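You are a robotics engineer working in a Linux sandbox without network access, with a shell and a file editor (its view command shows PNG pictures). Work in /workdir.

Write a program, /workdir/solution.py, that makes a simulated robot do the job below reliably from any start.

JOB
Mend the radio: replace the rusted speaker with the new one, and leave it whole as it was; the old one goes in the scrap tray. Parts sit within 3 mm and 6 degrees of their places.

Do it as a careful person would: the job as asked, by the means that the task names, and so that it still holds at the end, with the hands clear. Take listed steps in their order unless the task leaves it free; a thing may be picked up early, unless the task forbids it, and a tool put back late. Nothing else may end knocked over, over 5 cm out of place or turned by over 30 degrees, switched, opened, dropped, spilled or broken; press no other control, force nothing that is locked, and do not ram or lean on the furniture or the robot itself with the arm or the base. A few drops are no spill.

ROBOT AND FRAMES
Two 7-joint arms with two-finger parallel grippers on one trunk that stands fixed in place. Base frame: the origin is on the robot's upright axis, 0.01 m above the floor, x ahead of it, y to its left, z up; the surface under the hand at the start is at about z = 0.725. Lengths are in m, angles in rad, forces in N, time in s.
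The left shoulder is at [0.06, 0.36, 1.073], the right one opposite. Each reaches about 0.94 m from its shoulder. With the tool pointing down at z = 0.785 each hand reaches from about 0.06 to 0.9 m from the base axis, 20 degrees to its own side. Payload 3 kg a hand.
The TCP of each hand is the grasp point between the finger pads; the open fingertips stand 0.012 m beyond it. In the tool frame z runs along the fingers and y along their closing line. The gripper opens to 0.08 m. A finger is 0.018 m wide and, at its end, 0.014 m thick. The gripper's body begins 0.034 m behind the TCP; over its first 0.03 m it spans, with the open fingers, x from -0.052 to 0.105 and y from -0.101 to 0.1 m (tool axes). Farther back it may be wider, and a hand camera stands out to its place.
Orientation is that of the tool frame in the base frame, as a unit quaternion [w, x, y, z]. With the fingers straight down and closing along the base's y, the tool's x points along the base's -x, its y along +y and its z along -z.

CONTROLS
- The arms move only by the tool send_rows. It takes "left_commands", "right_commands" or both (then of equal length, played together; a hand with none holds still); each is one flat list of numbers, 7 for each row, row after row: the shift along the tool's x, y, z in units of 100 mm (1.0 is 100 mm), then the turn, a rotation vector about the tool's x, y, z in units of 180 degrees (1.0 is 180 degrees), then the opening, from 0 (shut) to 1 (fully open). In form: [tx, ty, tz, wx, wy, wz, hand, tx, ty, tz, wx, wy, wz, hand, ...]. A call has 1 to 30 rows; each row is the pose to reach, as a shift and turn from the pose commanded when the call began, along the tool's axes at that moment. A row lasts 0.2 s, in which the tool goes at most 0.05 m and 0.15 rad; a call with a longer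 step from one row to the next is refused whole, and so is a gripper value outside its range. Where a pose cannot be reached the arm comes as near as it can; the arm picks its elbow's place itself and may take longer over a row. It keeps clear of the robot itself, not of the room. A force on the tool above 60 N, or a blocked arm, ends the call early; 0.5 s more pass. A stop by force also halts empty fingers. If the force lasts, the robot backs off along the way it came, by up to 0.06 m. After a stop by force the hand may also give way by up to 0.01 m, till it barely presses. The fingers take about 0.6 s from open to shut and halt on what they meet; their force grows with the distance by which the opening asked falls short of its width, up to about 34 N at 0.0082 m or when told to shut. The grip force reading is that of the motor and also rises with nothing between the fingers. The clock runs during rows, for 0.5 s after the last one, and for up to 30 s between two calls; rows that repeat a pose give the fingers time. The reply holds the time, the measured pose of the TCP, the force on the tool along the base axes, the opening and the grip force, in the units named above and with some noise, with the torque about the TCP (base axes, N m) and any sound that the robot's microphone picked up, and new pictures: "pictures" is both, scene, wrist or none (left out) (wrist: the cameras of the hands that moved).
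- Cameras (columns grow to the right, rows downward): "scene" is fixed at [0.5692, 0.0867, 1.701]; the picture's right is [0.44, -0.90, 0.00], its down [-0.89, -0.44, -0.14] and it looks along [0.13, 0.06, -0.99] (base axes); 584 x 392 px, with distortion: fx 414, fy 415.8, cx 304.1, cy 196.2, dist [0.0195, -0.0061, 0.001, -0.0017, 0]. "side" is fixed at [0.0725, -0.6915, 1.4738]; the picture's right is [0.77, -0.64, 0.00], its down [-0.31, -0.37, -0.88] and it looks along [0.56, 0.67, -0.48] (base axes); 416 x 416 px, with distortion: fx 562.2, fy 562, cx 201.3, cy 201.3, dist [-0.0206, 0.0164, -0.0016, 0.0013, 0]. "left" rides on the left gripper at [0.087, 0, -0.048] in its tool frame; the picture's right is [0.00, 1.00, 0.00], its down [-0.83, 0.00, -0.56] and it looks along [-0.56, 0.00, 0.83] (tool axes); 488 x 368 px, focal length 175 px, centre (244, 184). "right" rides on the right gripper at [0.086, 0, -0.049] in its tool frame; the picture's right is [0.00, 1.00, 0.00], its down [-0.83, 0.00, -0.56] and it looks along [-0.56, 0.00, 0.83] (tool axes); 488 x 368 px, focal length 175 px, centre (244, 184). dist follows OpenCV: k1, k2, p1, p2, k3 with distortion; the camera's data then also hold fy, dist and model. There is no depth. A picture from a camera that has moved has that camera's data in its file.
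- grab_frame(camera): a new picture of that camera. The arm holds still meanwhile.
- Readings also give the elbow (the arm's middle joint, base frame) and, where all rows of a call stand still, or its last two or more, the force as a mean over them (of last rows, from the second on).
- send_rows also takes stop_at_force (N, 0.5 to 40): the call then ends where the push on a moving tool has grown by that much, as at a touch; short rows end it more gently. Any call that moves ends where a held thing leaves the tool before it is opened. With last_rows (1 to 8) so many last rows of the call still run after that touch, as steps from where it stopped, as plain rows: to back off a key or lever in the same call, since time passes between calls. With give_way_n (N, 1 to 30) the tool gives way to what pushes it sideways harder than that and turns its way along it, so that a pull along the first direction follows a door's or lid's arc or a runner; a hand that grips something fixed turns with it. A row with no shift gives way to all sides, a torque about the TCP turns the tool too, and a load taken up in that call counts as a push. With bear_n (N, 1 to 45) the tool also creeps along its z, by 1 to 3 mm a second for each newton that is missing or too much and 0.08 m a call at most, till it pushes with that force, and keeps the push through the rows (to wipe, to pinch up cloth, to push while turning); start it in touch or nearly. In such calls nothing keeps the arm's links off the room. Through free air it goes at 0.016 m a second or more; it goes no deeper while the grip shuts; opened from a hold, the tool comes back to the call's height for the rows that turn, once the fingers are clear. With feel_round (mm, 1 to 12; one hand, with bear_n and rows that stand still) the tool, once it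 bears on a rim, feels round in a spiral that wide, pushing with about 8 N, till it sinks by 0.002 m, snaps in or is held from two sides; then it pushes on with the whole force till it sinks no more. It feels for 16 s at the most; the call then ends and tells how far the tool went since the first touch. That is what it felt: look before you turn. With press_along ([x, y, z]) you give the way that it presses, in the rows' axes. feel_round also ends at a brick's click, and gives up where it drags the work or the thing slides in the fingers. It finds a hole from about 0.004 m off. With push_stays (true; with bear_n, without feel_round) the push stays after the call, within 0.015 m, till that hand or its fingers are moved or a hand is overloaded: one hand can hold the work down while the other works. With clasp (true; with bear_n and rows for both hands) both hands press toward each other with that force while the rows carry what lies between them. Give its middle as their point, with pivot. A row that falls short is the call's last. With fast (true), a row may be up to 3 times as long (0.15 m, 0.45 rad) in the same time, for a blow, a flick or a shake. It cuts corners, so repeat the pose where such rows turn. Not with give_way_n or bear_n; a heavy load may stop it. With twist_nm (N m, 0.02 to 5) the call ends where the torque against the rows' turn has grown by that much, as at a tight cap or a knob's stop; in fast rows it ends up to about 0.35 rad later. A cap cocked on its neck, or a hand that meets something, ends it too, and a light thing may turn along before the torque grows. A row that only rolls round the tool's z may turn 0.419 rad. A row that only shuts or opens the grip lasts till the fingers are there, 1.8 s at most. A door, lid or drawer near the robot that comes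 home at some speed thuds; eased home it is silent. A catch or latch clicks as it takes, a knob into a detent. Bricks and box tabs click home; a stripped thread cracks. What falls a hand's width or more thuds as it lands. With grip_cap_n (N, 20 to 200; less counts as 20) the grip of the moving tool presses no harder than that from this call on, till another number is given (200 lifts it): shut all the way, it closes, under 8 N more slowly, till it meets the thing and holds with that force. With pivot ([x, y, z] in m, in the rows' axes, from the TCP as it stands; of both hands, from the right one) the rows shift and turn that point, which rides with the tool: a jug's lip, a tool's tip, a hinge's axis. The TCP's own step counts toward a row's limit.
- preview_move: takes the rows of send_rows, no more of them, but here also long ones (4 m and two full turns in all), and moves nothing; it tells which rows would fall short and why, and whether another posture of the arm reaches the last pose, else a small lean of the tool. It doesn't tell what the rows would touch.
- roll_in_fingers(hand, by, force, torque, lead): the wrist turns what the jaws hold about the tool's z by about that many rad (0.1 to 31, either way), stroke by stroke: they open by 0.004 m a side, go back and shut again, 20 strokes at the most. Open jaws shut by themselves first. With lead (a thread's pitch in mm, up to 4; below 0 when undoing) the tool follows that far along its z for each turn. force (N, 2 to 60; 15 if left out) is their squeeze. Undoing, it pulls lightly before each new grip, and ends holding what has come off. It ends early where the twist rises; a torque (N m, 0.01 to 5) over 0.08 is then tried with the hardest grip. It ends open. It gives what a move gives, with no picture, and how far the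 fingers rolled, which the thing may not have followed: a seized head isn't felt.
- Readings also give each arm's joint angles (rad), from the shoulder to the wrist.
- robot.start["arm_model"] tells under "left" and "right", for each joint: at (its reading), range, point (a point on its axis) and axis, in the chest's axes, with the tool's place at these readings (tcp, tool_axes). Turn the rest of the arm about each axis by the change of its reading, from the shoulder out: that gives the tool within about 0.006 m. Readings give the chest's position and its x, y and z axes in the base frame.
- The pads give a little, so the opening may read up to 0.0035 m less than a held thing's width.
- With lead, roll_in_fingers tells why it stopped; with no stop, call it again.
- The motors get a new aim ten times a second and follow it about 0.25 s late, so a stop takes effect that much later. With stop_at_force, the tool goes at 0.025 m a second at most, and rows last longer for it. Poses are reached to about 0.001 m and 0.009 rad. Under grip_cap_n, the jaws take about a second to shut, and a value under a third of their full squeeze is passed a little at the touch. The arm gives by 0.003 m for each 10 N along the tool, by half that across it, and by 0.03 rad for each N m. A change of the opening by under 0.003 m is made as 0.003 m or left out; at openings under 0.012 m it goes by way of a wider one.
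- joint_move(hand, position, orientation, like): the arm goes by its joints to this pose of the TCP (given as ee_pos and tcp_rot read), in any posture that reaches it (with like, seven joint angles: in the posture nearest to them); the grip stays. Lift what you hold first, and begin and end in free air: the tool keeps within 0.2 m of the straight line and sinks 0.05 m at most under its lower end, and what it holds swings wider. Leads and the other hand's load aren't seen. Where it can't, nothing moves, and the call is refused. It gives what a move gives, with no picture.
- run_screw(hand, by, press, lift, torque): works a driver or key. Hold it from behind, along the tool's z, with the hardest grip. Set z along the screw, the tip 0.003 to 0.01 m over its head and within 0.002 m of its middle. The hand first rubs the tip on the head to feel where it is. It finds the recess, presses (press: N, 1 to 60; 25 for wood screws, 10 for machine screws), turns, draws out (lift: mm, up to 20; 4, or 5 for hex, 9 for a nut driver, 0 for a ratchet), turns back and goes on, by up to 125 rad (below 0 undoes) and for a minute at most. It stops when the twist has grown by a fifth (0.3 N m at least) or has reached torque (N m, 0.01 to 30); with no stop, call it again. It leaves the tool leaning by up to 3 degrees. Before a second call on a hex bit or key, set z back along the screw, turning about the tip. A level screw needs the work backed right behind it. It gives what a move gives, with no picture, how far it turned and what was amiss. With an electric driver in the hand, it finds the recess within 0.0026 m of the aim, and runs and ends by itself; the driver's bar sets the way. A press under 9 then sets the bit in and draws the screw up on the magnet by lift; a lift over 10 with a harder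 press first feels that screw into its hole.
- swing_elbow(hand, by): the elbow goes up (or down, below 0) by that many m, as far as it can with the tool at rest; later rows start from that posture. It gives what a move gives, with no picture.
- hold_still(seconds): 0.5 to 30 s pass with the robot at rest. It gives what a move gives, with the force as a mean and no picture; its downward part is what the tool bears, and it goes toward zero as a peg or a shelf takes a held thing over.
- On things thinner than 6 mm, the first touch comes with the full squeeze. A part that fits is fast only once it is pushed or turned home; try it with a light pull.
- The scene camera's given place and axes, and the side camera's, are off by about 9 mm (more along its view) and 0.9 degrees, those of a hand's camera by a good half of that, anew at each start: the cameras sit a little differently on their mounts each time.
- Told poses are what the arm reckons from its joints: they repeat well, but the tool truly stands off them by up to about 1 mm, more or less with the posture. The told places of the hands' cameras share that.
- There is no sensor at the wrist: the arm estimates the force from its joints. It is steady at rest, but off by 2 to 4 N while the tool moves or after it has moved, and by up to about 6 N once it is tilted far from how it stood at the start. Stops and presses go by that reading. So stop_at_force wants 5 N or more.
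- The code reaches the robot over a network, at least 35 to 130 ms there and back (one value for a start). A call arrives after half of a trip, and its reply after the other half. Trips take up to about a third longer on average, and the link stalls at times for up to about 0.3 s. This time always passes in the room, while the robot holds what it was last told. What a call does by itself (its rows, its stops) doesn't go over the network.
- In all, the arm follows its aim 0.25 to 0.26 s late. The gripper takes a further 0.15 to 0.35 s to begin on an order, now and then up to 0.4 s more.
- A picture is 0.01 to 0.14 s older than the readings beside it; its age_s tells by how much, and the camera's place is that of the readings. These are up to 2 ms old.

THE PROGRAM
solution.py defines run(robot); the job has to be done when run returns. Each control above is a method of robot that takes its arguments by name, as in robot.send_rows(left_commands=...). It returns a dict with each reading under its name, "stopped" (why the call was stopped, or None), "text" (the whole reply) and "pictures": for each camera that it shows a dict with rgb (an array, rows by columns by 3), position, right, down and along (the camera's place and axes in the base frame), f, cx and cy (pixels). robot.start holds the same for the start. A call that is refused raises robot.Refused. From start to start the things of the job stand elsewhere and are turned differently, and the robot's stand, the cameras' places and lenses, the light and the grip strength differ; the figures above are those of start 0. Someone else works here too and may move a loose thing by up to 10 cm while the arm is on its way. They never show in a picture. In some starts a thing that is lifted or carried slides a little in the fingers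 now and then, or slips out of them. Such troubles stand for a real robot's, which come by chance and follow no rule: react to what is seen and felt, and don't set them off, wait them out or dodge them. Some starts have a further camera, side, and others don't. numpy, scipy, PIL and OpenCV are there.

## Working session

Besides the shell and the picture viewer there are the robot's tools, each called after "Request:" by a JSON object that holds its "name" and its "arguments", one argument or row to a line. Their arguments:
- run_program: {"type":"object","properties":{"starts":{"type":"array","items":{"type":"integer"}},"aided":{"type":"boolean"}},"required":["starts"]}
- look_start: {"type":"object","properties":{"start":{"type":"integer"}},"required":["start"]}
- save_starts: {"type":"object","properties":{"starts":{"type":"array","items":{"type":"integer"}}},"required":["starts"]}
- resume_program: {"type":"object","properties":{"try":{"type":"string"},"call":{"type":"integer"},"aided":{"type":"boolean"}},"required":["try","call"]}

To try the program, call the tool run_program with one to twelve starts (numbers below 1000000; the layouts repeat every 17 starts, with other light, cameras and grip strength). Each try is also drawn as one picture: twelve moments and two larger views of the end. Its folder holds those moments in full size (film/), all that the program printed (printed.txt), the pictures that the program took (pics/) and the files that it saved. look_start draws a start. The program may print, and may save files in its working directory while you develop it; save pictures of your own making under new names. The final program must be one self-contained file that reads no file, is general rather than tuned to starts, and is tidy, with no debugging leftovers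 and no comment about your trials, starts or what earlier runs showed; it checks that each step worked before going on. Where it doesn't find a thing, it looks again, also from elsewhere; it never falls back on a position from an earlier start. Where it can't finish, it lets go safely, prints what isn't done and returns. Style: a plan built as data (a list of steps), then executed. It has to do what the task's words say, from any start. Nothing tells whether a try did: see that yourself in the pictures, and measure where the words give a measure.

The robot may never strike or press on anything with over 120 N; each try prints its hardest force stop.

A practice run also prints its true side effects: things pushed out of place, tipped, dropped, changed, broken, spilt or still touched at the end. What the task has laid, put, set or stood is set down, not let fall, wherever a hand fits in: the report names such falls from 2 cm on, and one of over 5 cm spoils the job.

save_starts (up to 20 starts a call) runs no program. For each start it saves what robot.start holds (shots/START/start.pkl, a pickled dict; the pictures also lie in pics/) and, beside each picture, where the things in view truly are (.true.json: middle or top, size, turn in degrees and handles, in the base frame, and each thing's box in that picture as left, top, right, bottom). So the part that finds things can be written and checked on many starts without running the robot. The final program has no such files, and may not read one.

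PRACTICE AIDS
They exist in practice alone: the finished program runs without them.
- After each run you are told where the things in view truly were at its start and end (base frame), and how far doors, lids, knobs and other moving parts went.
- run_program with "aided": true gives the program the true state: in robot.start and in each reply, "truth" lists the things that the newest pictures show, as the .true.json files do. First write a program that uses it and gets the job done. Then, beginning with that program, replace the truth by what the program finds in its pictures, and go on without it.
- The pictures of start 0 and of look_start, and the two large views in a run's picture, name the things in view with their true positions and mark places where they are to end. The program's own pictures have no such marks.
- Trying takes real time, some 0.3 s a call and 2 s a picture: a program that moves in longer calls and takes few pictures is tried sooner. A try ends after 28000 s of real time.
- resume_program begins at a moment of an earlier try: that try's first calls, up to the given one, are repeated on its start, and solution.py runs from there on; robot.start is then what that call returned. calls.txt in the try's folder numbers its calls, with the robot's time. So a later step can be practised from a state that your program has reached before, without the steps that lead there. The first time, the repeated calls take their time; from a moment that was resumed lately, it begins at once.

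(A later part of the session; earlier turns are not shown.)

```bash
cd /workdir && cat src/f_job.py
```

```text
# ---------------------------------------------------------------- the job

# A part that does not go in is offered again with each of these small shifts.
NUDGES = [(0, 0), (0, 0), (1, 0), (-1, 0), (0, 1), (0, -1),
          (2, 0), (-2, 0), (1, 1), (-1, -1), (1, -1), (-1, 1)]
# The radio goes in with its antenna end first, and up to the stop there before the other end comes down.
INTO_HOLDER = motion([(0, y, z, pitch, 0, 0)
                      for y, z, pitch in ((-2, 21, -4), (-2, 9, -4), (0.9, 5.5, -2), (0.7, 1.4, 0))])

Hold = namedtuple('Hold', 'arm tool width')  # the tool's pose in the frame of a thing's place


def tool_for(thing, grip, pose=None):
    """The tool's pose for a grip on a thing, as it lies or at another pose."""
    height = grip.floor * thing.scale + 1 + fingertip_depth(grip.lean)
    place = thing.pose if pose is None else pose
    return place @ at(0, grip.y * thing.scale, height) @ pointing_down(grip.yaw, grip.lean)


def hold_for(arm, thing, grip):
    return Hold(arm, tool_for(thing, grip, np.eye(4)), grip.width * thing.scale)


def hold_on(thing):
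    return Hold(thing.carrier, inv(thing.offset), thing.carrier.width)


def laid(thing, hold, most=1):
    """The pose in which a held thing meets a floor: as nearly upright as the hand allows, or less."""
    hand = hand_points(hold.width + 20)
    for share in np.linspace(most, 0, 16):
        pose = between(swing(hold.tool[:3, 2] + 1e-6, (0, 0, -1)), np.eye(4), share)
        pose = at(*-(pose @ thing.middle)[:2, 3] + thing.middle[:2, 3]) @ pose
        lowest = thing.moved_to(pose).points[:, 2].min()
        under = lowest - (carry(pose @ hold.tool, hand)[:, 2] - 4 * (hand[:, 2] < -30)).min()
        if under < 9:
            break
    return raised(pose, max(under, 0) - lowest)


class Job(Bench):
    def __init__(self, robot):
        super().__init__(robot)
        self.first_views = []

    # -- choosing places and grips

    def grips_of(self, thing):
        if thing is not self.radio:
            return PARTS[thing.name].grips
        reaches = self.left.spare_reach(tool_for(thing, RADIO_GRIPS[0], self.seat('radio'))) > 5
        return RADIO_GRIPS[:1] if reaches else RADIO_GRIPS[1:]

    def parking_holds(self, thing, hold):
        """How a hand with this hold would lay a thing down, and how the left one would take it again."""
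        return [hold._replace(tool=laid(thing, hold) @ hold.tool),
                hold_for(self.left, thing, self.grips_of(thing)[0])]

    def clash(self, tool, opening, obstacles):
        """How much of a hand would be among the obstacles."""
        points = carry(tool, hand_points(opening))
        heights = obstacles[self.cells(points)]
        return np.maximum(self.table + heights + 4 * (heights > 0) - points[:, 2], 0).sum()

    def free_places(self, thing, holds, near, spare, margin, ignore=(), turn=0):
        """Poses on bare table, nearest first, at which these holds on a thing have the reach and the room."""
        obstacles = self.obstacles(thing, *ignore)
        room = np.minimum(self.room(obstacles == 0), self.room(self.table_top()) - 25)
        yaw = yaw_of(self.things['holder'].pose) + turn
        yaw -= holds[0].arm.overturn(yaw + yaw_of(holds[0].tool))
        footprint = thing.moved_to(at(yaw=yaw)).points[:, :2]
        spots = self.AREA[::2, ::2][room[::2, ::2] > margin]
        least_room = in_batches(lambda some: room[self.cells(some[:, None] + footprint)].min(1), spots)
        spots, obstacles = spots[least_room > margin], widen(obstacles, 1)
        for x, y in spots[np.argsort(norm(spots - near, axis=1))]:
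            pose = at(x, y, self.table, yaw)
            if all(arm.spare_reach(pose @ tool) > spare and not self.clash(pose @ tool, width + 20, obstacles)
                   for arm, tool, width in holds):
                yield pose

    def best_place(self, thing, holds, near, ignore=(), turns=(0,)):
        """A free place, well within reach and with room round it if there is one."""
        return next((place for turn in turns for spare, margin in ((70, 24), (45, 22), (25, 20), (12, 10))
                     for place in self.free_places(thing, holds, near, spare, margin, ignore, turn)), None)

    def choose_grip(self, thing):
        """An arm and a grip for a thing: the left hand's plain grip, if that has the reach and the room."""
        if thing.carrier:
            return self.left, self.grips_of(thing)[0]
        turns = sorted(range(-90, 91, 15), key=abs) if thing.shape.round else (0, 180)
        leans = (0,) if thing is self.radio else (0, 10, -10, 17, -20, 22, 27)
        obstacles, grips, options = self.obstacles(thing), self.grips_of(thing), []
        for lean, arm, turn, grip in itertools.product(leans, (self.left, self.right), turns, grips):
            grip = grip._replace(yaw=grip.yaw + turn, lean=grip.lean + lean)
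            tool = tool_for(thing, grip)
            spare = arm.spare_reach(tool)
            if spare > 3 and not arm.overturn(yaw_of(tool)):
                cost = 2 * self.clash(tool, self.opening_for(thing, grip), obstacles) + max(0, 18 - spare)
                options.append((cost, arm, grip))
        if not options:
            raise Trouble(f'no hand can get at the {thing.name}')
        return min(options, key=lambda option: option[0])[1:]

    def opening_for(self, thing, grip):
        width = grip.width * thing.scale
        if thing.shape.round and thing.carrier is self.radio:
            return width / 2 + LEDGE_DISTANCE * thing.scale - 14
        return width + 15

    # -- handling

    def locate(self, thing, view):
        """Updates a resting thing, and the radio if it lies in that; tells whether it was near its place."""
        outer, before = thing.carrier or thing, thing.pose
        if not self.track(outer, view):
            self.lose(outer, f'the {outer.name} is not where it was')
        if apart(before, thing.pose)[0] > 15:
            return False
        if thing.carrier and thing.name not in self.snapped and not self.track(thing, view, 3):
            self.lose(thing, f'the {thing.name} is not in its seat')
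        return True

    def still_there(self, thing, view):
        others = self.others(thing) + view.hands
        return quality(refine(view, thing, others, thing.pose, (0.7, 0.7, 0.3, 0, 0, 0.5))) > 0.8

    def inspect(self, thing):
        middle = (thing.pose @ at(z=thing.shape.high[2] / 2))[:3, 3]
        if thing.carrier:
            middle = (self.radio.pose @ at(0, 5, 35))[:3, 3]
        return self.locate(thing, self.look_at(self.left, middle, 140, yaw_of(self.radio.pose), 82))

    def poise(self, arm, thing, grip):
        """Brings the open fingertips to just above a thing."""
        side = (0, 0.8, -0.8, 1.4, -1.4)[self.misses['grasp', thing.name] % 5]
        depth = (thing.shape.high[2] - grip.floor) * thing.scale + 3
        goal = raised(tool_for(thing, grip), depth) @ at(y=side)
        arm.move(raised(goal, arm.aim[2, 3] - goal[2, 3]))
        if arm.move(goal, step=5, touch=9):
            self.lose(thing, f'the hand met something above the {thing.name}')
        arm.settle(goal, 0.5 if thing.shape.round and thing.carrier else 0.9)
        return depth

    def grasp(self, arm, thing, grip, depth):
        """Lowers the poised fingers round a thing and shuts them; gives its pose in the tool's frame."""
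        goal = tool_for(thing, grip)
        thing.touch()
        if arm.rise(-depth, step=3, touch=7):
            if arm.pose[2, 3] > goal[2, 3] + 2.5:
                self.misses['grasp', thing.name] += 1
                self.lose(thing, f'a finger met something beside the {thing.name}')
            arm.rise(0.7)
        if not arm.shut_on(grip.width * thing.scale, 2.5):
            self.lose(thing, f'the fingers missed the {thing.name}')
        thing.askew, thing.fallen = arm is self.right or grip != self.grips_of(thing)[0], False
        x, _, z, _, pitch, _ = steps_of(inv(arm.pose) @ goal)
        return motion([x, 0, z, 0, pitch, 0]) @ inv(tool_for(thing, grip, np.eye(4)))

    def lift(self, arm):
        """Draws a held thing straight up, clear of what it lay in."""
        load = carry(inv(arm.pose), self.held_by(arm).points)
        height = self.clearing(arm.pose, load, self.relief(self.standing()))
        arm.rise(max(height - arm.pose[2, 3], 8), step=5, rest=1)

    def pick_up(self, thing):
        for _ in range(4):
            if thing.shape.round:
                thing.put(at(*thing.pose[:3, 3], yaw_of(self.radio.pose)), thing.carrier)
            arm, grip = self.choose_grip(thing)
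            self.stand_by(self.other(arm))
            self.travel(arm, raised(tool_for(thing, grip), 70), self.opening_for(thing, grip))
            if not self.locate(thing, self.look(arm)):
                continue
            depth = self.poise(arm, thing, grip)
            if self.still_there(thing.carrier or thing, self.look(arm)):
                thing.carrier, thing.offset = arm, self.grasp(arm, thing, grip, depth)
                return self.lift(arm)
        raise Trouble(f'the {thing.name} keeps moving')

    def fetch(self, thing):
        """Gets a thing squarely into the left hand's plain grip, laying it down in between if need be."""
        for _ in range(4):
            if not isinstance(thing.carrier, Arm):
                self.pick_up(thing)
            if not thing.askew:
                return
            self.park(thing)
        raise Trouble(f'the {thing.name} cannot be gripped squarely')

    def let_go(self, arm, pose, carrier=None):
        """Leaves a thing at a pose, backs off and feels that the fingers are empty."""
        thing = self.held_by(arm)
        offset = thing.offset
        thing.put(pose, carrier)
        thing.touch()
        opening = self.opening_for(thing, self.grips_of(thing)[0]) if carrier else arm.width + 16
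        arm.open_to(opening)
        arm.advance(-45, step=8)
        if not arm.feels_empty():
            thing.carrier, thing.offset, thing.askew, arm.load = arm, offset, True, arm.width
            raise Trouble(f'the {thing.name} clings to a finger')

    def set_down(self, thing, place, lie):
        """Puts a held thing down on the table or the tray's floor; gives a picture of it."""
        arm, goal = thing.carrier, place @ lie @ inv(thing.offset)
        self.travel(arm, raised(goal, HEADROOM + 4))
        arm.rise(-HEADROOM - 11, step=4, touch=7)
        early = arm.pose[2, 3] > goal[2, 3] + 7
        self.let_go(arm, at(*(arm.pose - goal)[:2, 3]) @ place)
        view = self.look(arm)
        if early:
            self.bare[self.cells(thing.points)] = False
            self.lose(thing, f'the {thing.name} came to rest too high')
        return view

    def park(self, thing):
        """Lays a held thing upright on the table where the left hand can take it again."""
        near = self.places.get(thing.name, thing.pose)[:2, 3]
        if tilt_of(thing.offset) < 180 - FROM_BELOW:
            self.hand_over(thing)
        lie, holds = laid(thing, hold_on(thing)), self.parking_holds(thing, hold_on(thing))
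        place = self.best_place(thing, holds, near, turns=(0, 45, -45, 90, -90, 135, -135, 180))
        if place is None:
            raise Trouble(f'there is no room for the {thing.name}')
        view = self.set_down(thing, place, lie)
        if tilt_of(lie) > 5:
            self.inspect(thing)
        else:
            self.locate(thing, view)
        thing.touch()

    def lower_into(self, thing, place, way):
        """Lowers a held thing between its guides by these poses over its place; tells whether it got down."""
        arm = thing.carrier
        nudge = np.multiply(NUDGES[self.misses['fit', thing.name] % len(NUDGES)], 0.9)
        start, *onward = (place @ pose @ inv(thing.offset) @ at(*nudge) for pose in (*way, at(z=-1)))
        arm.move(raised(start, 8))
        if not arm.move(start, step=4, touch=7):
            arm.settle(start, 0.5)
            arm.move(*onward, step=2.5, touch=7)
        self.radio.touch()
        gaps = (thing.points - thing.moved_to(place).points)[:, 2]
        if thing.name in self.snapped or (gaps.mean() < 1.8 if thing is self.radio else gaps.max() < 2.7):
            return True
        self.misses['fit', thing.name] += 1
        arm.rise(way[0][2, 3] + 7, step=5)
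        return False

    def bear_down(self, arm, force):
        """Brings the push of touching fingers to a force, unless a snap fit gives before."""
        snapped = self.snapped
        for _ in range(12):
            if abs(norm(arm.force) - force) < 3 or self.snapped != snapped:
                break
            arm.strain(force)

    def touch_down(self, arm, goal):
        """Sets the fingertips on a surface at about the goal."""
        if not arm.move(raised(goal, 8), step=5, touch=9):
            arm.settle(raised(goal, 8), 1)
        if not arm.rise(-18, step=3, touch=7) or abs(arm.pose[2, 3] - goal[2, 3]) > 4:
            raise Trouble('the radio is not as high as it should be there')

    def pull(self, thing, puller, holder):
        """Grips a snapped part and pulls ever harder until it gives, while the other hand bears down."""
        grip = PARTS[thing.name].snap.pull
        offset = self.grasp(puller, thing, grip, self.poise(puller, thing, grip))
        idle, gripped = puller.force[2], puller.pose
        for _ in range(24):
            pull, risen = idle - puller.force[2], puller.pose[2, 3] > gripped[2, 3] + 7
            if risen or pull > 48 or thing.name not in self.snapped:
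                break
            more = np.clip(18 - pull / 2, 2, 8)  # a hard pull nearly tips the radio, so it grows slowly
            with suppress(Overload):
                self.bear_down(holder, min(1.5 * pull + 16, 53))
                puller.strain(idle - pull - more)
        if thing.name in self.snapped and risen and pull < 4:
            self.count_snaps(-1)
        if thing.name in self.snapped or not puller.load:
            puller.move(gripped, step=2)
            raise Trouble(f'the {thing.name} does not come off')
        thing.carrier, thing.offset = puller, offset
        puller.move(raised(gripped, puller.pose[2, 3] - gripped[2, 3]), step=4)

    def pull_off(self, thing):
        """Undoes a snap fit: one hand holds the radio down, the other pulls the part."""
        radio, snap = self.radio, PARTS[thing.name].snap
        puller, holder = (self.left, self.right)[::1 if snap.puller == 'left' else -1]
        self.inspect(radio)
        self.radio_to_work_place()
        self.travel(self.left, raised(self.two_hand_tools(thing, radio.pose)[self.left], 40))
        tools = self.two_hand_tools(thing, radio.pose)
        self.travel(holder, raised(tools[holder], 40), snap.down.width * radio.scale)
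        self.travel(puller, raised(tools[puller], 40), self.opening_for(thing, snap.pull))
        self.touch_down(holder, tools[holder])
        try:
            self.pull(thing, puller, holder)
        finally:
< truncated lines 299-392 >
            if other.name in PARTS and (bears_it or loose) and near[self.cells(other.points)].any():
                lie = inv(other.pose) @ thing.pose
                self.pick_up(other)
                self.park(other)
                return thing.put(other.pose @ lie if bears_it else thing.pose)
        self.drag_free(thing)

    def hand_over(self, thing):
        """Rights a thing that is held upside down by passing it to the other hand."""
        giver = thing.carrier
        taker, held = self.other(giver), inv(thing.offset)
        meeting = at(*self.places.get('radio', self.seat('radio'))[:2, 3], self.table + 190)
        facing = {arm: meeting @ motion([0, 0, 0, -90 * arm.sign, 0, 0]) for arm in (giver, taker)}

        def cost(option):
            pinch, pose = option
            return pinch.cost + 0.2 * max(apart(facing[arm] @ pointing_down(), pose @ tool)[1]
                                          for arm, tool in ((giver, held), (taker, pinch.tool)))

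        ways = pinches(thing.moved_to(np.eye(4)), giver.hand(held), -100)[:30]
        if not ways:
            raise Trouble(f'the {thing.name} cannot be handed over')
        poses = facing[taker] @ lattice(None, None, None, None, None, (180, 15))
        pinch, pose = min(itertools.product(ways, poses), key=cost)
        pinch = pinch._replace(tool=pose @ pinch.tool)
        self.clear_hands()
        giver.move(pose @ held @ at(z=-100), pose @ held, step=30)
        giver.settle(pose @ held, 0.7)
        taker.move(pinch.tool @ at(z=-140), pinch.tool @ at(z=-35), opening=pinch.opening)
        try:
            self.close_on(taker, thing, pinch, touch=16)  # a level hand feels forces poorly
            giver.open_to(giver.width + 16)
        finally:
            giver.advance(-140, step=15)
        self.stand_by(giver)
        taker.move(meeting @ pointing_down(-45 * taker.sign))

    def scrapped(self, thing):
        points = carry(inv(self.tray.pose), thing.points)
        return (thing.name == 'old speaker' and not thing.carrier and points[:, 2].mean() < TRAY_RIM
                and np.all(np.abs(points[:, :2]) < self.tray.shape.high[:2]))

    def rests_well(self, thing):
        """Tells whether a thing that was found lies upright on the table or in its seat, and notes that."""
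        seat = self.seat(thing.name)
        x, y, z, *_ = steps_of(inv(seat) @ thing.pose)
        turn = 0 if thing.shape.round else wrap(yaw_of(thing.pose) - yaw_of(seat))
        lowest, highest = np.sort(carry(thing.frame, thing.shape.corner * (1, 1, 0))[:, 2])[[0, -1]]
        if highest - lowest < 2.5 and np.all(np.abs([x, y, z, turn]) < (2.2, 2.2, 3, 3)):
            thing.put(level(thing.pose, seat[2, 3]), None if thing is self.radio else self.radio)
        elif thing.pose[2, 2] > 0 and highest < self.table + 4:
            thing.put(level(thing.pose, self.table))
        else:
            return False
        return True

    def retrieve(self, thing, overviews=()):
        """Finds a lost thing and, unless it rests well, takes it as it lies and lays it on the table."""
        for _ in range(5):
            self.find(thing, overviews)
            overviews, at_rest = (), self.rests_well(thing)
            way = None if at_rest else self.choose_pinch(thing)
            if at_rest or self.scrapped(thing) and not (way and thing.fallen):
                thing.lost = False
                return
            if not way:
                self.make_room(thing)
                continue
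            arm, pinch = way
            self.misses['pinch', thing.name] += 1
            thing.fallen = False
            self.stand_by(self.other(arm))
            self.travel(arm, pinch.tool @ at(z=-55), pinch.opening)
            self.close_on(arm, thing, pinch)
            self.lift(arm)
            if thing.name == 'old speaker':
                return
            thing.lost = True
            self.park(thing)
        raise Trouble(f'no hand can get at the {thing.name}')

    def gather(self):
        """Gets back whatever is lost, with empty hands."""
        for thing in self.things.values():
            if thing.lost:
                self.empty_hands()
                if thing is self.tray:
                    self.find_tray(self.lookouts(thing.pose[:2, 3]))
                else:
                    self.retrieve(thing)

    def take_stock(self):
        """Looks whether the radio and the parts on the table still lie where they were left."""
        self.empty_hands()
        self.clear_hands()
        for name in ('radio', *PARTS):
            thing = self.things.get(name)
            if thing and not (thing.carrier or thing.lost or self.scrapped(thing)):
                with suppress(Trouble):
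                    self.inspect(thing)

    def empty_hands(self):
        for arm in (self.left, self.right):
            if self.held_by(arm):
                self.park(self.held_by(arm))

    # -- the steps of the plan

    def survey(self):
        """Finds the radio, the tray, the new speaker and the free parts of the table."""
        self.stand_by(self.right)
        self.look(self.left)
        self.look(self.right)
        self.things = {}
        views = list(self.lookouts())
        self.measure_table()
        self.things['radio'] = self.radio = radio = self.find_radio(views)
        self.first_views = self.measure_radio([(-70, 62), (0, 60), (0, 88)])
        self.things['holder'] = Thing(HOLDER, radio.pose, radio.scale, 'holder')
        self.find_tray(views)
        for name, part in PARTS.items():
            self.things[name] = Thing(part.shape, self.home(name), radio.scale, name)
            self.things[name].carrier = radio
        self.things['new speaker'].put(at(z=self.table))
        self.retrieve(self.things['new speaker'], views)

    def choose_places(self):
        """Keeps a place for the radio where both hands reach it, and one for the battery."""
        radio, battery, speaker = (self.things[name] for name in ('radio', 'battery', 'new speaker'))
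        on_radio = [hold_for(self.right, radio, PARTS[name].snap.down) for name in ('clip', 'chassis')]
        on_radio.append(hold_for(self.left, radio, *self.grips_of(radio)))
        on_battery = self.parking_holds(battery, hold_for(self.right, battery, PARTS['battery'].snap.pull))
        spots = self.free_places(radio, on_radio, radio.pose[:2, 3], 45, 28, [speaker])
        for place, ignore in itertools.product(itertools.islice(spots, 0, 40, 4), ([], [speaker])):
            self.places = {'radio': place}
            beside = self.best_place(battery, on_battery, place[:2, 3], ignore)
            if beside is not None:
                self.places['battery'] = beside
                return
        raise Trouble('there is no room to work on the table')

    def make_handy(self, name):
        """Moves a loose part that is in the way, or that the left hand can't take plainly."""
        thing = self.things[name]
        if not thing.carrier:
            crowded = widen(self.obstacles(thing), 3)[self.cells(thing.points)].any()
            kept, self.places = self.places, {}
            arm, grip = self.choose_grip(thing)
            try:
                if crowded or arm is self.right or grip.lean:
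                    self.pick_up(thing)
            finally:
                self.places = kept
        if thing.carrier:
            self.park(thing)

    def radio_to_work_place(self):
        radio = self.radio
        if not radio.carrier and max(apart(radio.pose, self.places['radio'])) > 20:
            self.pick_up(radio)
        if radio.carrier:
            self.locate(radio, self.set_down(radio, self.places['radio'], laid(radio, hold_on(radio))))

    def measure_again(self):
        """Views of the radio from all sides give a better size for it and its parts."""
        radio, holder = self.radio, self.things['holder']
        self.measure_radio([(-90, 60), (0, 88), (0, 50), (70, 62)])
        for name in PARTS:
            thing = self.things[name]
            thing.scale, thing.sightings = radio.scale, []
            if thing.carrier:
                thing.offset = self.home(name)
        at_first = radio.moved_to(holder.pose)
        for view in self.first_views:
            self.track(at_first, view, 3)
        holder.scale = radio.scale
        holder.put(at_first.pose)

    def take_out(self, name):
        thing = self.things[name]
        if name in self.snapped:
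            self.pull_off(thing)
        elif thing.carrier is self.radio:
            self.pick_up(thing)
        self.make_handy(name)
        self.places.pop(name, None)

    def scrap(self, name):
        thing, arm = self.things[name], self.left
        if not self.scrapped(thing):
            if thing.carrier is not arm:
                self.fetch(thing)
            lie = laid(thing, hold_on(thing), most=0)
            floor = at(*self.tray.pose[:2, 3], self.table + TRAY_FLOOR, -yaw_of(lie @ inv(thing.offset)))
            self.travel(arm, raised(floor, TRAY_RIM + 10) @ lie @ inv(thing.offset))
            self.check_tray(self.look(arm))
            view = self.set_down(thing, floor, lie)
            self.check_tray(view)
            self.locate(thing, view)
        if not self.scrapped(thing):
            self.lose(thing, f'the {name} is not in the tray')

    def insert(self, thing):
        part, radio, arm = PARTS[thing.name], self.radio, self.left
        for tries in range(1, 7):
            self.fetch(thing)
            height = max((62 - part.home[1]) * radio.scale, 20) + 6
            self.travel(arm, raised(self.seat(thing.name), height) @ inv(thing.offset))
            view = self.look(arm)
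            self.track_held(arm, view)
            if self.locate(radio, view) and not thing.askew:
                if part.hugs and tries > 1:
                    self.things[part.base].sightings = []
                    self.track(self.things[part.base], view, 2)
                way = at(z=part.entry * radio.scale + 3), at(z=1.4)
                if self.lower_into(thing, self.seat(thing.name), way):
                    return self.let_go(arm, self.seat(thing.name), radio)
                thing.askew = tries % 2 == 0
        if part.base:
            self.things[part.base].lost = True
        raise Trouble(f'the {thing.name} does not go in')

    def put_in(self, name):
        thing, part = self.things[name], PARTS[name]
        if part.base:
            self.put_in(part.base)
        if thing.carrier is not self.radio or thing.fallen:
            self.insert(thing)
            if not (self.inspect(thing) or self.inspect(thing)):
                raise Trouble('the radio keeps moving')
        if part.snap and name not in self.snapped:
            self.press_home(thing)
            if name not in self.snapped:
                self.pick_up(thing)
                raise Trouble(f'the {name} does not snap in')
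        if part.snap:
            thing.offset = self.home(name)

    def radio_to_holder(self):
        radio, arm, place = self.radio, self.left, self.things['holder'].pose
        for tries in range(1, 7):
            if not radio.carrier and max(apart(radio.pose, place)) < 3:
                return
            self.fetch(radio)
            self.travel(arm, raised(place, 14 + HEADROOM) @ inv(radio.offset))
            self.track_held(arm, self.look(arm))
            if radio.askew:
                continue
            if self.lower_into(radio, place, INTO_HOLDER):
                self.let_go(arm, place)
                self.inspect(radio)
            radio.askew = tries % 2 == 0
        raise Trouble('the radio does not go into its holder')

    def clear_hands(self):
        for arm in (self.right, self.left):
            self.stand_by(arm)

    def release(self, arm):
        """Lowers whatever is between the shut fingers until it rests, and leaves it there."""
        if arm.opening == 0 and arm.width > 1:
            arm.open_to(0)
        if arm.opening == 0 and arm.width > 1:
            arm.rise(self.table - arm.aim[2, 3], step=5, touch=7)
            arm.open_to(arm.width + 8)

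    def withdraw(self, arm):
        """Gets a hand without a load up and clear, and feels that nothing came with it."""
        height = min(self.table + 120 - arm.aim[2, 3], 80)
        if height > 0 and arm.rise(height, step=5, touch=20):
            arm.open_to(arm.width + 6)
            arm.advance(-20, step=5)
            raise Trouble(f'the {arm.side} hand was caught')
        if not arm.feels_empty():
            raise Trouble(f'something came up with the {arm.side} hand')

    def let_go_of_all(self):
        for arm in (self.left, self.right):
            self.release(arm)

    def recover(self):
        """After trouble: notes what has left the fingers, and gets the hands without a load clear."""
        free = [arm for arm in (self.left, self.right) if not (arm.load and self.held_by(arm))]
        for name, thing in self.things.items():
            if name in self.snapped:
                free += [thing.carrier] * (isinstance(thing.carrier, Arm) and thing.carrier not in free)
                thing.put(self.radio.pose @ self.home(name), self.radio)
                thing.lost = thing.fallen = False
            elif thing.carrier in free:
                thing.put(thing.pose)
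                thing.lost = thing.fallen = True
                self.radio.touch()
        for arm in free:
            self.release(arm)
        for arm in free:
            self.withdraw(arm)


STACK = ['clip', 'battery', 'chassis', 'can', 'board', 'ring']
PLAN = [
    (Job.survey,),
    (Job.choose_places,),
    (Job.make_handy, 'new speaker'),
    (Job.radio_to_work_place,),
    (Job.measure_again,),
    *[(Job.take_out, name) for name in STACK],
    (Job.scrap, 'old speaker'),
    (Job.put_in, 'new speaker'),
    *[(Job.put_in, name) for name in reversed(STACK)],
    (Job.radio_to_holder,),
    (Job.clear_hands,),
]


def describe(step):
    return ' '.join([step[0].__name__.replace('_', ' '), *step[1:]])


def attempt(job, step, tries=10):
    """Does a step, mending what goes wrong on the way; tells whether that worked."""
    for count in range(tries):
        try:
            if count:
                job.recover()
                if count % 3 == 0:
                    job.take_stock()
                job.gather()
            step[0](job, *step[1:])
            return True
        except (*FAULTS, job.robot.Refused) as trouble:
            print(f'{describe(step)}: {trouble}')
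    return False


def give_up(job):
    for action in (job.recover, job.empty_hands, job.recover, job.let_go_of_all, job.clear_hands):
        with suppress(*FAULTS, job.robot.Refused):
            action()


def run(robot):
    job = Job(robot)
    for index, step in enumerate(PLAN):
        if not attempt(job, step):
            give_up(job)
            print('Not done: ' + ', '.join(map(describe, PLAN[index:])))
            return
    print('The radio is mended.')
```

```bash
cd /workdir && sed -n 296,395p src/f_job.py
```

```text
        try:
            self.pull(thing, puller, holder)
        finally:
            holder.move(tools[holder], step=6)
            holder.open_to(holder.width + 9)
            holder.advance(-35, step=6)
            self.stand_by(holder)
        self.lift(puller)

    def two_hand_tools(self, thing, pose):
        """Where each hand goes to pull a part off the radio at that pose."""
        snap = PARTS[thing.name].snap
        puller, holder = (self.left, self.right)[::1 if snap.puller == 'left' else -1]
        gap = (PARTS[thing.name].home[0] + snap.pull.y - snap.down.y) * (1 - thing.scale)
        return {puller: tool_for(thing, snap.pull, pose @ self.home(thing.name)),
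                holder: tool_for(self.radio, snap.down, pose @ at(y=-gap))}

    def press_home(self, thing):
        """Presses a part that rests on its catch until it snaps in."""
        arm, part = self.left, PARTS[thing.name]
        y = 0 if thing.name != 'clip' else part.grips[0].y
        top = 1e3 - cast(np.array([0, y, 1e3]), np.array([[0, 0, -1]]), [Thing(part.shape, np.eye(4))])[0][0]
        goal = tool_for(thing, Grip(y, top, 0, -90, 0))
        self.travel(arm, raised(goal, 40), 0)
        self.touch_down(arm, goal)
        if thing.name not in self.snapped:
            self.bear_down(arm, 54)
        arm.rise(50, step=6)
        thing.touch()

    # -- things that have fallen or been moved

    def surroundings(self, thing):
        things = [*self.standing(thing), Thing(FITTINGS, self.radio.pose, self.radio.scale)]
        return [other for other in things
                if apart(other.pose, thing.pose)[0] < other.radius + thing.radius + 120]

    def choose_pinch(self, thing):
        """An arm and a pinch for a thing that lies anyhow, or None; after a miss, likely another one."""
        if thing is self.radio and tilt_of(thing.pose) < 35:
            arm, grip = self.choose_grip(thing)
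            return arm, Pinch(0, tool_for(thing, grip) @ at(z=-14), grip.width * thing.scale, 80, 14)
        unknown = self.obstacles(*self.things.values())
        jitter = 3 * self.misses['pinch', thing.name]
        options = [(pinch.cost + 6 * (arm is self.right) + jitter * self.random.normal(), arm, pinch)
                   for pinch in pinches(thing, self.surroundings(thing), self.table)
                   for arm in (self.left, self.right) if not arm.overturn(yaw_of(pinch.tool))
                   and min(arm.spare_reach(pinch.tool @ at(z=back)) for back in (0, -55)) > 8]
        return next(((arm, pinch) for _, arm, pinch in sorted(options, key=lambda option: option[0])
                     if not self.clash(pinch.tool, pinch.opening, unknown)), None)

    def close_on(self, arm, thing, pinch, touch=7):
        """Slides the open fingers round a thing and takes it."""
        near = pinch.tool @ at(z=-3)
        if arm.move(near, step=5, touch=touch + 2):
            arm.advance(-50, step=8)
            raise Trouble(f'the hand met something on its way to the {thing.name}')
        arm.settle(near, 0.7)
        if arm.advance(pinch.depth + 3, step=3, touch=touch):
            arm.advance(-0.7)
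        if not arm.shut_on(pinch.width, 6):
            arm.advance(-50, step=8)
            raise Trouble(f'the fingers missed the {thing.name}')
        offset = inv(arm.pose) @ thing.pose
        thing.carrier, thing.offset = arm, at(y=(inv(pinch.tool) @ arm.pose)[1, 3]) @ offset
        thing.lost, thing.askew = False, True

    def drag_free(self, thing):
        """With the fingertips on its top, draws a thing away from what stands round it."""
        arm, middle = self.left, (thing.pose @ thing.middle)[:3, 3]
        free = self.table + self.obstacles(thing) < thing.points[:, 2].max() - 3
        shifts = lattice((20, 4), (20, 4), None, None, None, None)
        comfort = np.sqrt(np.minimum(self.room(free), 35))[self.cells(carry(shifts, thing.points))]
        shift = shifts[comfort.sum(1).argmax()]
        across = range(-24, 25, 4)
        steps = np.array(list(itertools.product(across, across, range(-120, 121, 15), (0, 20, -20))))
        tools = np.array([at(*middle + (x, y, 0)) @ pointing_down(yaw, lean) for x, y, yaw, lean in steps])
        own = free_travel(tools, hand_points(0), [thing])
        room = np.minimum(*(free_travel(ends, hand_points(0), self.surroundings(thing), 1.2) - own
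                            for ends in (tools, shift @ tools)))
        ahead = shift[:, 3] * (1, 1, 0, 0) * (self.misses['drag', thing.name] % 2)
        cost = norm(steps * (1, 1, 0.02, 0.4) - ahead, axis=1) - 5 * np.minimum(room, 2)
        best = np.argmin(cost + 999 * (arm.spare_reach(tools) < 8))
        self.misses['drag', thing.name] += 1
        self.travel(arm, tools[best] @ at(z=own[best] - 50), 0)
        arm.advance(60, step=5, touch=6)
        pressing = raised(arm.aim, -1.3)
        arm.move(pressing, shift @ pressing, step=3, touch=18)
        arm.rise(60, step=8)
        self.radio.touch()

    def make_room(self, thing):
        """Takes away a part that lies against or under a thing; failing that, drags the thing free."""
        near = widen(self.relief([thing]), 4) > 0
        for other in self.others(thing):
            bears_it = other.carrier and other.radius > 2 * thing.radius
            loose = not (other.carrier or other.lost or self.scrapped(other))
            if other.name in PARTS and (bears_it or loose) and near[self.cells(other.points)].any():
                lie = inv(other.pose) @ thing.pose
                self.pick_up(other)
```

```bash
cd /workdir && cat src/d_arm.py; cat lg.sh mv.sh; cat runs/072_start296/printed.txt | head -30; cat runs/072_start291/printed.txt | head; cat runs/072_start297/printed.txt | head
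```

```text
# ---------------------------------------------------------------- arms

PLAIN_POSTURE = [0, 0.2, 0, 2.2, 0, 0.8, 0]


class Trouble(Exception):
    """Something did not go as planned; the step may be tried again."""


class Overload(Trouble):
    """The robot stopped because the force on a hand passed its limit."""


FAULTS = Trouble, ValueError, IndexError  # the last two come of pictures that make no sense


def fingertip_depth(lean):
    """How far below the TCP the fingers end."""
    return 12 * np.cos(np.radians(lean)) + 9 * abs(np.sin(np.radians(lean)))


def hand_points(opening):
    """Points on the underside of a hand, in the tool's frame."""
    points = [(x, side * (opening / 2 + y), np.interp(y, (14, 14.1, 25, 32), (12, -5, -21, -34)))
              for x in np.linspace(-9, 9, 5) for side in (1, -1) for y in np.arange(0.5, 30, 3.3)]
    points += [(x, y, np.interp(x, (-50, -36, 45, 105), (-43, -34, -34, -55)))
               for x in range(-50, 110, 14) for y in range(-98, 99, 14) if abs(x) < 40 or abs(y) < 45]
    return np.array(points)


class Arm:
    def __init__(self, robot, side, note):
        self.robot, self.side, self.note = robot, side, note
        self.sign = 1 if side == 'left' else -1
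        self.shoulder = 1000 * np.array(robot.start['chest position']) + [60, 360 * self.sign, 0]
        self.load = None  # the width of what it holds
        self.read(robot.start)
        self.aim, self.opening = self.pose, self.width
        self.lens = None

    def read(self, reply):
        w, x, y, z = reply[self.side + '_tcp_rot']
        turn = Rotation.from_quat([x, y, z, w]).as_rotvec(degrees=True)
        self.pose = motion([*1000 * np.array(reply[self.side + '_ee_pos']), *turn])
        self.force = np.array(reply[self.side + '_wrist_force'])
        self.width = 1000 * reply[self.side + '_grip_width']
        self.joints = reply[self.side + '_joint angles']
        if 'is now the measured one' in (reply.get('stopped') or ''):
            self.aim = self.pose

    def spare_reach(self, tool):
        """How much farther the wrist could stretch with the tool at this pose."""
        axis = tool[..., :3, 2]
        to_shoulder = self.shoulder - (tool[..., :3, 3] - 207 * axis)
        return 719 - np.hypot(norm(np.cross(to_shoulder, axis), axis=-1) - 88, (to_shoulder * axis).sum(-1))

    def overturn(self, yaw):
        """By how much a yaw of the tool is beyond the wrist's range, which is wider outward than inward."""
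        off = wrap(yaw + 35 * self.sign)
        return off - np.clip(off, -110, 110)

    def within_reach(self, tool):
        """This pose, drawn toward the shoulder as far as is needed."""
        while self.spare_reach(tool) < 25:
            tool = at(*10 * unit(self.shoulder[:2] - tool[:2, 3])) @ tool
        return tool

    def hand(self, tool):
        fingers = [Thing(FINGER, tool @ at(yaw=turn) @ at(y=self.width / 2)) for turn in (0, 180)]
        return [*fingers, Thing(PALM, tool)]

    def move(self, *waypoints, opening=None, step=45, touch=None, rest=0):
        """Goes through the waypoints; tells whether a touch of that force ended the move."""
        if opening is not None:
            self.opening, self.load = min(opening, 80), None
        poses = []
        for first, last in zip((self.aim, *waypoints), waypoints):
            distance, angle = apart(first, last)
            count = int(max(distance / step, angle / 8)) + 1
            poses += [between(first, last, row / count) for row in range(1, count + 1)]
        poses += poses[-1:] * rest
        return any(self.send(poses[row:row + 30], touch) for row in range(0, len(poses), 30))

    def send(self, poses, touch):
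        rows = [[*steps_of(inv(self.aim) @ pose) / [100, 100, 100, 180, 180, 180],
                 np.clip(self.opening / 80, 0, 1)] for pose in poses]
        options = {self.side + '_commands': np.ravel(rows).tolist()}
        if touch:
            options['stop_at_force'] = touch
        reply = self.robot.send_rows(**options)
        self.note(reply)
        stop = reply['stopped'] or ''
        own, parted = f'{self.side} hand' in stop, re.search(r'row (\d+).*left the tool', stop)
        if self.load and (own and parted or abs(self.width - self.load) > min(6, 0.8 * self.load)):
            own, stop = True, f'the load slipped in the {self.side} hand'
        elif parted:  # from something that only brushed the fingers
            return self.move(*poses[min(int(parted[1]), len(poses)) - 1:], touch=touch)
        if not stop and 'out of reach' not in reply['text']:
            self.aim = between(poses[-1], self.pose, 0.3 * (norm(self.force) < 8))  # keeps drift out
            return False
        if touch and 'as much as was asked' in stop:
            way, gone = ((pose - self.aim)[:3, 3] for pose in (poses[-1], self.pose))
            self.aim = between(self.aim, poses[-1], gone @ way / max(way @ way, 1))
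            return True
        self.aim, self.load = self.pose, None if own else self.load
        if 'passed its limit' in stop:
            raise Overload(stop)
        raise Trouble(stop or f'the {self.side} hand fell short of its aim')

    def rise(self, height, **options):
        return self.move(raised(self.aim, height), **options)

    def advance(self, distance, **options):
        return self.move(self.aim @ at(z=distance), **options)

    def strain(self, push):
        """With the fingers in touch: one step toward a push downward, or a pull if below zero.

        It leans a little with the fingers, so that the table's friction helps against tipping.
        """
        wanted = push * np.append(-0.18 * self.pose[:2, 2], 1)
        give = np.clip((self.force - wanted) * (0.15, 0.15, 0.35), -5, 5)
        self.move(at(*give) @ self.aim, step=1.5 if push > 0 else 8)

    def open_to(self, opening):
        self.move(self.aim, opening=opening, rest=1)

    def shut_on(self, width, leeway):
        """Shuts the fingers; tells whether they hold something of about that width, else opens them again."""
        opening = self.opening
        self.open_to(0)
        if max(width - 4, 0.4) < self.width < width + leeway:
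            self.load = self.width
        else:
            self.open_to(opening)
        return self.load is not None

    def feels_empty(self):
        """Shuts the fingers and, if they meet nothing, opens them again."""
        opening = self.opening
        self.open_to(0)
        if self.width > 1:
            return False
        self.open_to(opening)
        return True

    def settle(self, goal, tolerance):
        """Trims away what the joints' friction has left between the tool and its goal."""
        for _ in range(8):
            if norm(steps_of(inv(self.pose) @ goal) * [1, 1, 0.2, 0.3, 0.3, 1]) < tolerance:
                break
            self.move(goal)

    def unwind(self):
        """In free air: leaves a posture in which the shoulder is wound far round."""
        if abs(self.joints[0]) + abs(self.joints[2]) > 1.5:
            x, y, z, w = Rotation.from_matrix(self.pose[:3, :3]).as_quat().tolist()
            self.read(self.robot.joint_move(hand=self.side, position=(self.pose[:3, 3] / 1000).tolist(),
                                            orientation=[w, x, y, z], like=PLAIN_POSTURE))
            self.aim = self.pose


#!/bin/bash
# lg.sh run start pattern
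grep -E "$3" /workdir/runs/$(printf %03d $1)_start$2/log.txt | sed 's/single \[[^]]*\] //; s/used \[[^]]*\] //; s/aim \[[^]]*\] //; s/  */ /g; s/ t0.0)/)/g; s/ tilt 0$//' | cut -c1-${4:-180}
#!/bin/bash
awk -v a=$3 -v b=$4 '$1>=a && $1<=b' /workdir/runs/$(printf %03d $1)_start$2/moves.txt | sed 's/None False/-/'
[268] lower_into ring False touch at [-0.75 -0.23  8.91  0.23 -0.17  0.09]
[274] lower_into ring False touch at [-0.11 -0.51  8.33 -0.35 -0.11 -0.01]
[356] put in chassis: the load slipped in the left hand
[401] lower_into chassis False touch at [ 1.25 -0.54  7.03 -0.33 -0.32 -0.14]
[415] lower_into chassis False touch at [ 0.41 -0.23  6.   -0.53 -0.48 -0.33]
[438] lower_into chassis False touch at [ 0.57  0.77  5.98 -0.57 -0.39 -0.14]
[444] lower_into chassis False touch at [ 0.24 -1.31  6.31 -0.37 -0.23 -0.41]
[467] lower_into chassis False touch at [ 1.23 -0.28  7.18 -0.26 -0.24 -0.21]
[559] The radio is mended.
calls 559 pics 101 sim 957 real 755
[204] take out chassis: the chassis came to rest too high
[479] The radio is mended.
calls 479 pics 78 sim 747 real 594
[201] take out ring: the load slipped in the left hand
[319] lower_into can False touch at [ 0.64 -0.19  7.46  0.   -0.01 -0.1 ]
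[428] radio to holder: the radio came to rest too high
[460] The radio is mended.
calls 460 pics 85 sim 786 real 632
```

```bash
cd /workdir && awk '$1>=396 && $1<=480' runs/072_start296/log.txt | grep -vE "^ *[0-9]+ +(L|R|left|right) " | sed 's/single \[[^]]*\] //; s/used \[[^]]*\] //; s/aim \[[^]]*\] //; s/  */ /g' | cut -c1-170 | head -60
```

```text
 396 held v77 chassis wide [-0.31 -0.43 0.19] e0.96 c0.93 e0.97 c0.93 TRUE d[-0.3 -0. 1.3] yaw+0.1 tilt 0
 396 track v77 radio True (689.2 91.9 740.7 y-0.7 t0.0) joint [2.31 0.62 1.34] e0.18 c0.64 e0.44 c0.66 TRUE d[1.4 1.3 0.4] yaw+1.3 tilt 0
 399 settle left 1 [-0.07 -0.41 -0.04 -0.09 -0.07 0.02] spare 132
 401 !! lower_into chassis False touch at [ 1.25 -0.54 7.03 -0.33 -0.32 -0.14]
 403 held v78 chassis wide [ 0.03 -0.19 0.23] e0.96 c0.90 e0.96 c0.90 TRUE d[0.7 0.7 0.8] yaw+0.4 tilt 0
 403 track v78 radio True (689.3 92.2 740.7 y-0.6 t0.0) joint [0.13 0.3 0.03] e0.21 c0.68 e0.44 c0.70 TRUE d[0.5 0.6 0.4] yaw+1.4 tilt 0
 413 settle left 8 [ 0.55 -0.44 0.22 -0.01 0.21 -0.33] spare 132
 415 !! lower_into chassis False touch at [ 0.41 -0.23 6. -0.53 -0.48 -0.33]
 418 let_go chassis (708.8 592.2 740.7 y-1.8 t0.0) held at [-0.11 0.07 0.18 0.2 0.09 -0.14] push 0.9
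 423 track v79 chassis True (708.3 592.6 740.7 y-1.8 t0.0) joint [-0.49 0.31 0. ] e0.94 c0.92 e0.94 c0.91 TRUE d[0.3 0.6 1.1] yaw+0.2 tilt 0
 425 track v80 chassis True (708.2 592.5 740.7 y-1.8 t0.0) joint [-0.15 -0.03 0.01] e0.68 c0.84 e0.95 c0.89 TRUE d[0.2 0.5 1.1] yaw+0.2 tilt 0
 427 settle left 0 [ 0.14 -0.36 0.09 0.08 0.08 -0.15] spare 100
 428 still v81 chassis True e0.95 c0.94 TRUE d[0.2 0.5 1.1] yaw+0.2 tilt 0
 430 grasp chassis left (30.5, 7.2, 28, -90, 0) dw -0.5 off [-0.17 -0.45 0.21]
 434 held v82 chassis wide [-0.66 -0.47 0.27] e0.96 c0.90 e0.95 c0.89 TRUE d[0.8 0.2 1. ] yaw+0.4 tilt 0
 434 track v82 radio True (689.6 92.4 740.7 y-0.5 t0.0) joint [0.33 0.19 0.13] e0.24 c0.68 e0.45 c0.63 TRUE d[0.7 0.8 0.4] yaw+1.5 tilt 0
 436 settle left 0 [ 0.03 -0.41 0.38 -0.01 -0.16 -0.14] spare 132
 438 !! lower_into chassis False touch at [ 0.57 0.77 5.98 -0.57 -0.39 -0.14]
 440 held v83 chassis wide [-0.33 -0.26 0.79] e0.96 c0.94 e0.94 c0.92 TRUE d[0.1 0.2 1.5] yaw-0.2 tilt 0
 440 track v83 radio True (691.1 93.1 740.7 y0.2 t0.0) joint [1.45 0.76 0.76] e0.41 c0.65 e0.41 c0.69 TRUE d[0.4 1.6 0.4] yaw+1.2 tilt 0
 442 settle left 0 [-0.12 0.31 -0.08 0.15 -0.04 -0.09] spare 131
 444 !! lower_into chassis False touch at [ 0.24 -1.31 6.31 -0.37 -0.23 -0.41]
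 447 let_go chassis (708.5 593.0 740.7 y-1.8 t0.0) held at [-0.11 -0.19 2.89 -0.53 0.07 -0.14] push -0.2
 452 track v84 chassis True (708.6 592.9 740.7 y-2.0 t0.0) joint [ 0.04 -0.06 -0.24] e0.66 c0.87 e0.94 c0.88 TRUE d[0.6 0.9 1.1] yaw-0.0 tilt 0
 454 track v85 chassis True (708.5 593.0 740.7 y-2.0 t0.0) joint [-0.06 0.12 0.05] e0.67 c0.90 e0.95 c0.91 TRUE d[0.5 1. 1.1] yaw+0.0 tilt 0
 456 settle left 0 [-0.19 -0.19 -0.01 -0.17 -0.32 0.04] spare 99
 457 still v86 chassis True e0.94 c0.92 TRUE d[0.5 1. 1.1] yaw+0.0 tilt 0
 459 grasp chassis left (30.5, 7.2, 28, -90, 0) dw -0.4 off [-0.79 -0.27 -0.59]
 463 held v87 chassis wide [-0.36 -0.25 0.28] e0.95 c0.87 e0.95 c0.88 TRUE d[ 0.1 -0.1 1.2] yaw+0.3 tilt 0
 463 track v87 radio True (691.7 92.9 740.7 y0.4 t0.0) joint [ 0.62 -0.2 0.12] e0.35 c0.72 e0.42 c0.68 TRUE d[0.9 1.4 0.4] yaw+1.4 tilt 0
 465 settle left 0 [ 0.09 0.24 -0.55 -0.01 0.01 -0.05] spare 129
 467 !! lower_into chassis False touch at [ 1.23 -0.28 7.18 -0.26 -0.24 -0.21]
 469 held v88 chassis wide [-0.06 -0.11 0.37] e0.96 c0.92 e0.96 c0.91 TRUE d[0.9 0.4 0.7] yaw+0.6 tilt 0
 469 track v88 radio True (690.3 92.8 740.7 y-0.4 t0.0) joint [-1.36 -0.12 -0.73] e0.44 c0.67 e0.44 c0.66 TRUE d[0.3 0.2 0.4] yaw+0.6 tilt 0
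 472 settle left 1 [-0.11 -0.44 -0.08 0.08 0.19 0.03] spare 132
 473 lower_into chassis True touch at [-1.54 -0.09 1.76 -0.27 0. 0.03]
 473 let_go chassis (690.3 92.8 773.8 y-0.4 t0.0) held at [-1.54 -0.09 1.76 -0.27 0. 0.03] push -0.4
 479 track v89 radio True (690.0 92.7 740.7 y-0.1 t0.0) joint [-0.34 -0.09 0.22] e0.26 c0.54 e0.71 c0.86 TRUE d[0.7 0.1 0.4] yaw+0.9 tilt 0
 479 track v89 chassis True (689.4 92.3 773.8 y-0.2 t0.0) joint [-0.58 -0.4 -0.04] e0.71 c0.91 e1.00 c0.92 TRUE d[1.4 0.3 0.2] yaw-0.2 tilt 0
```

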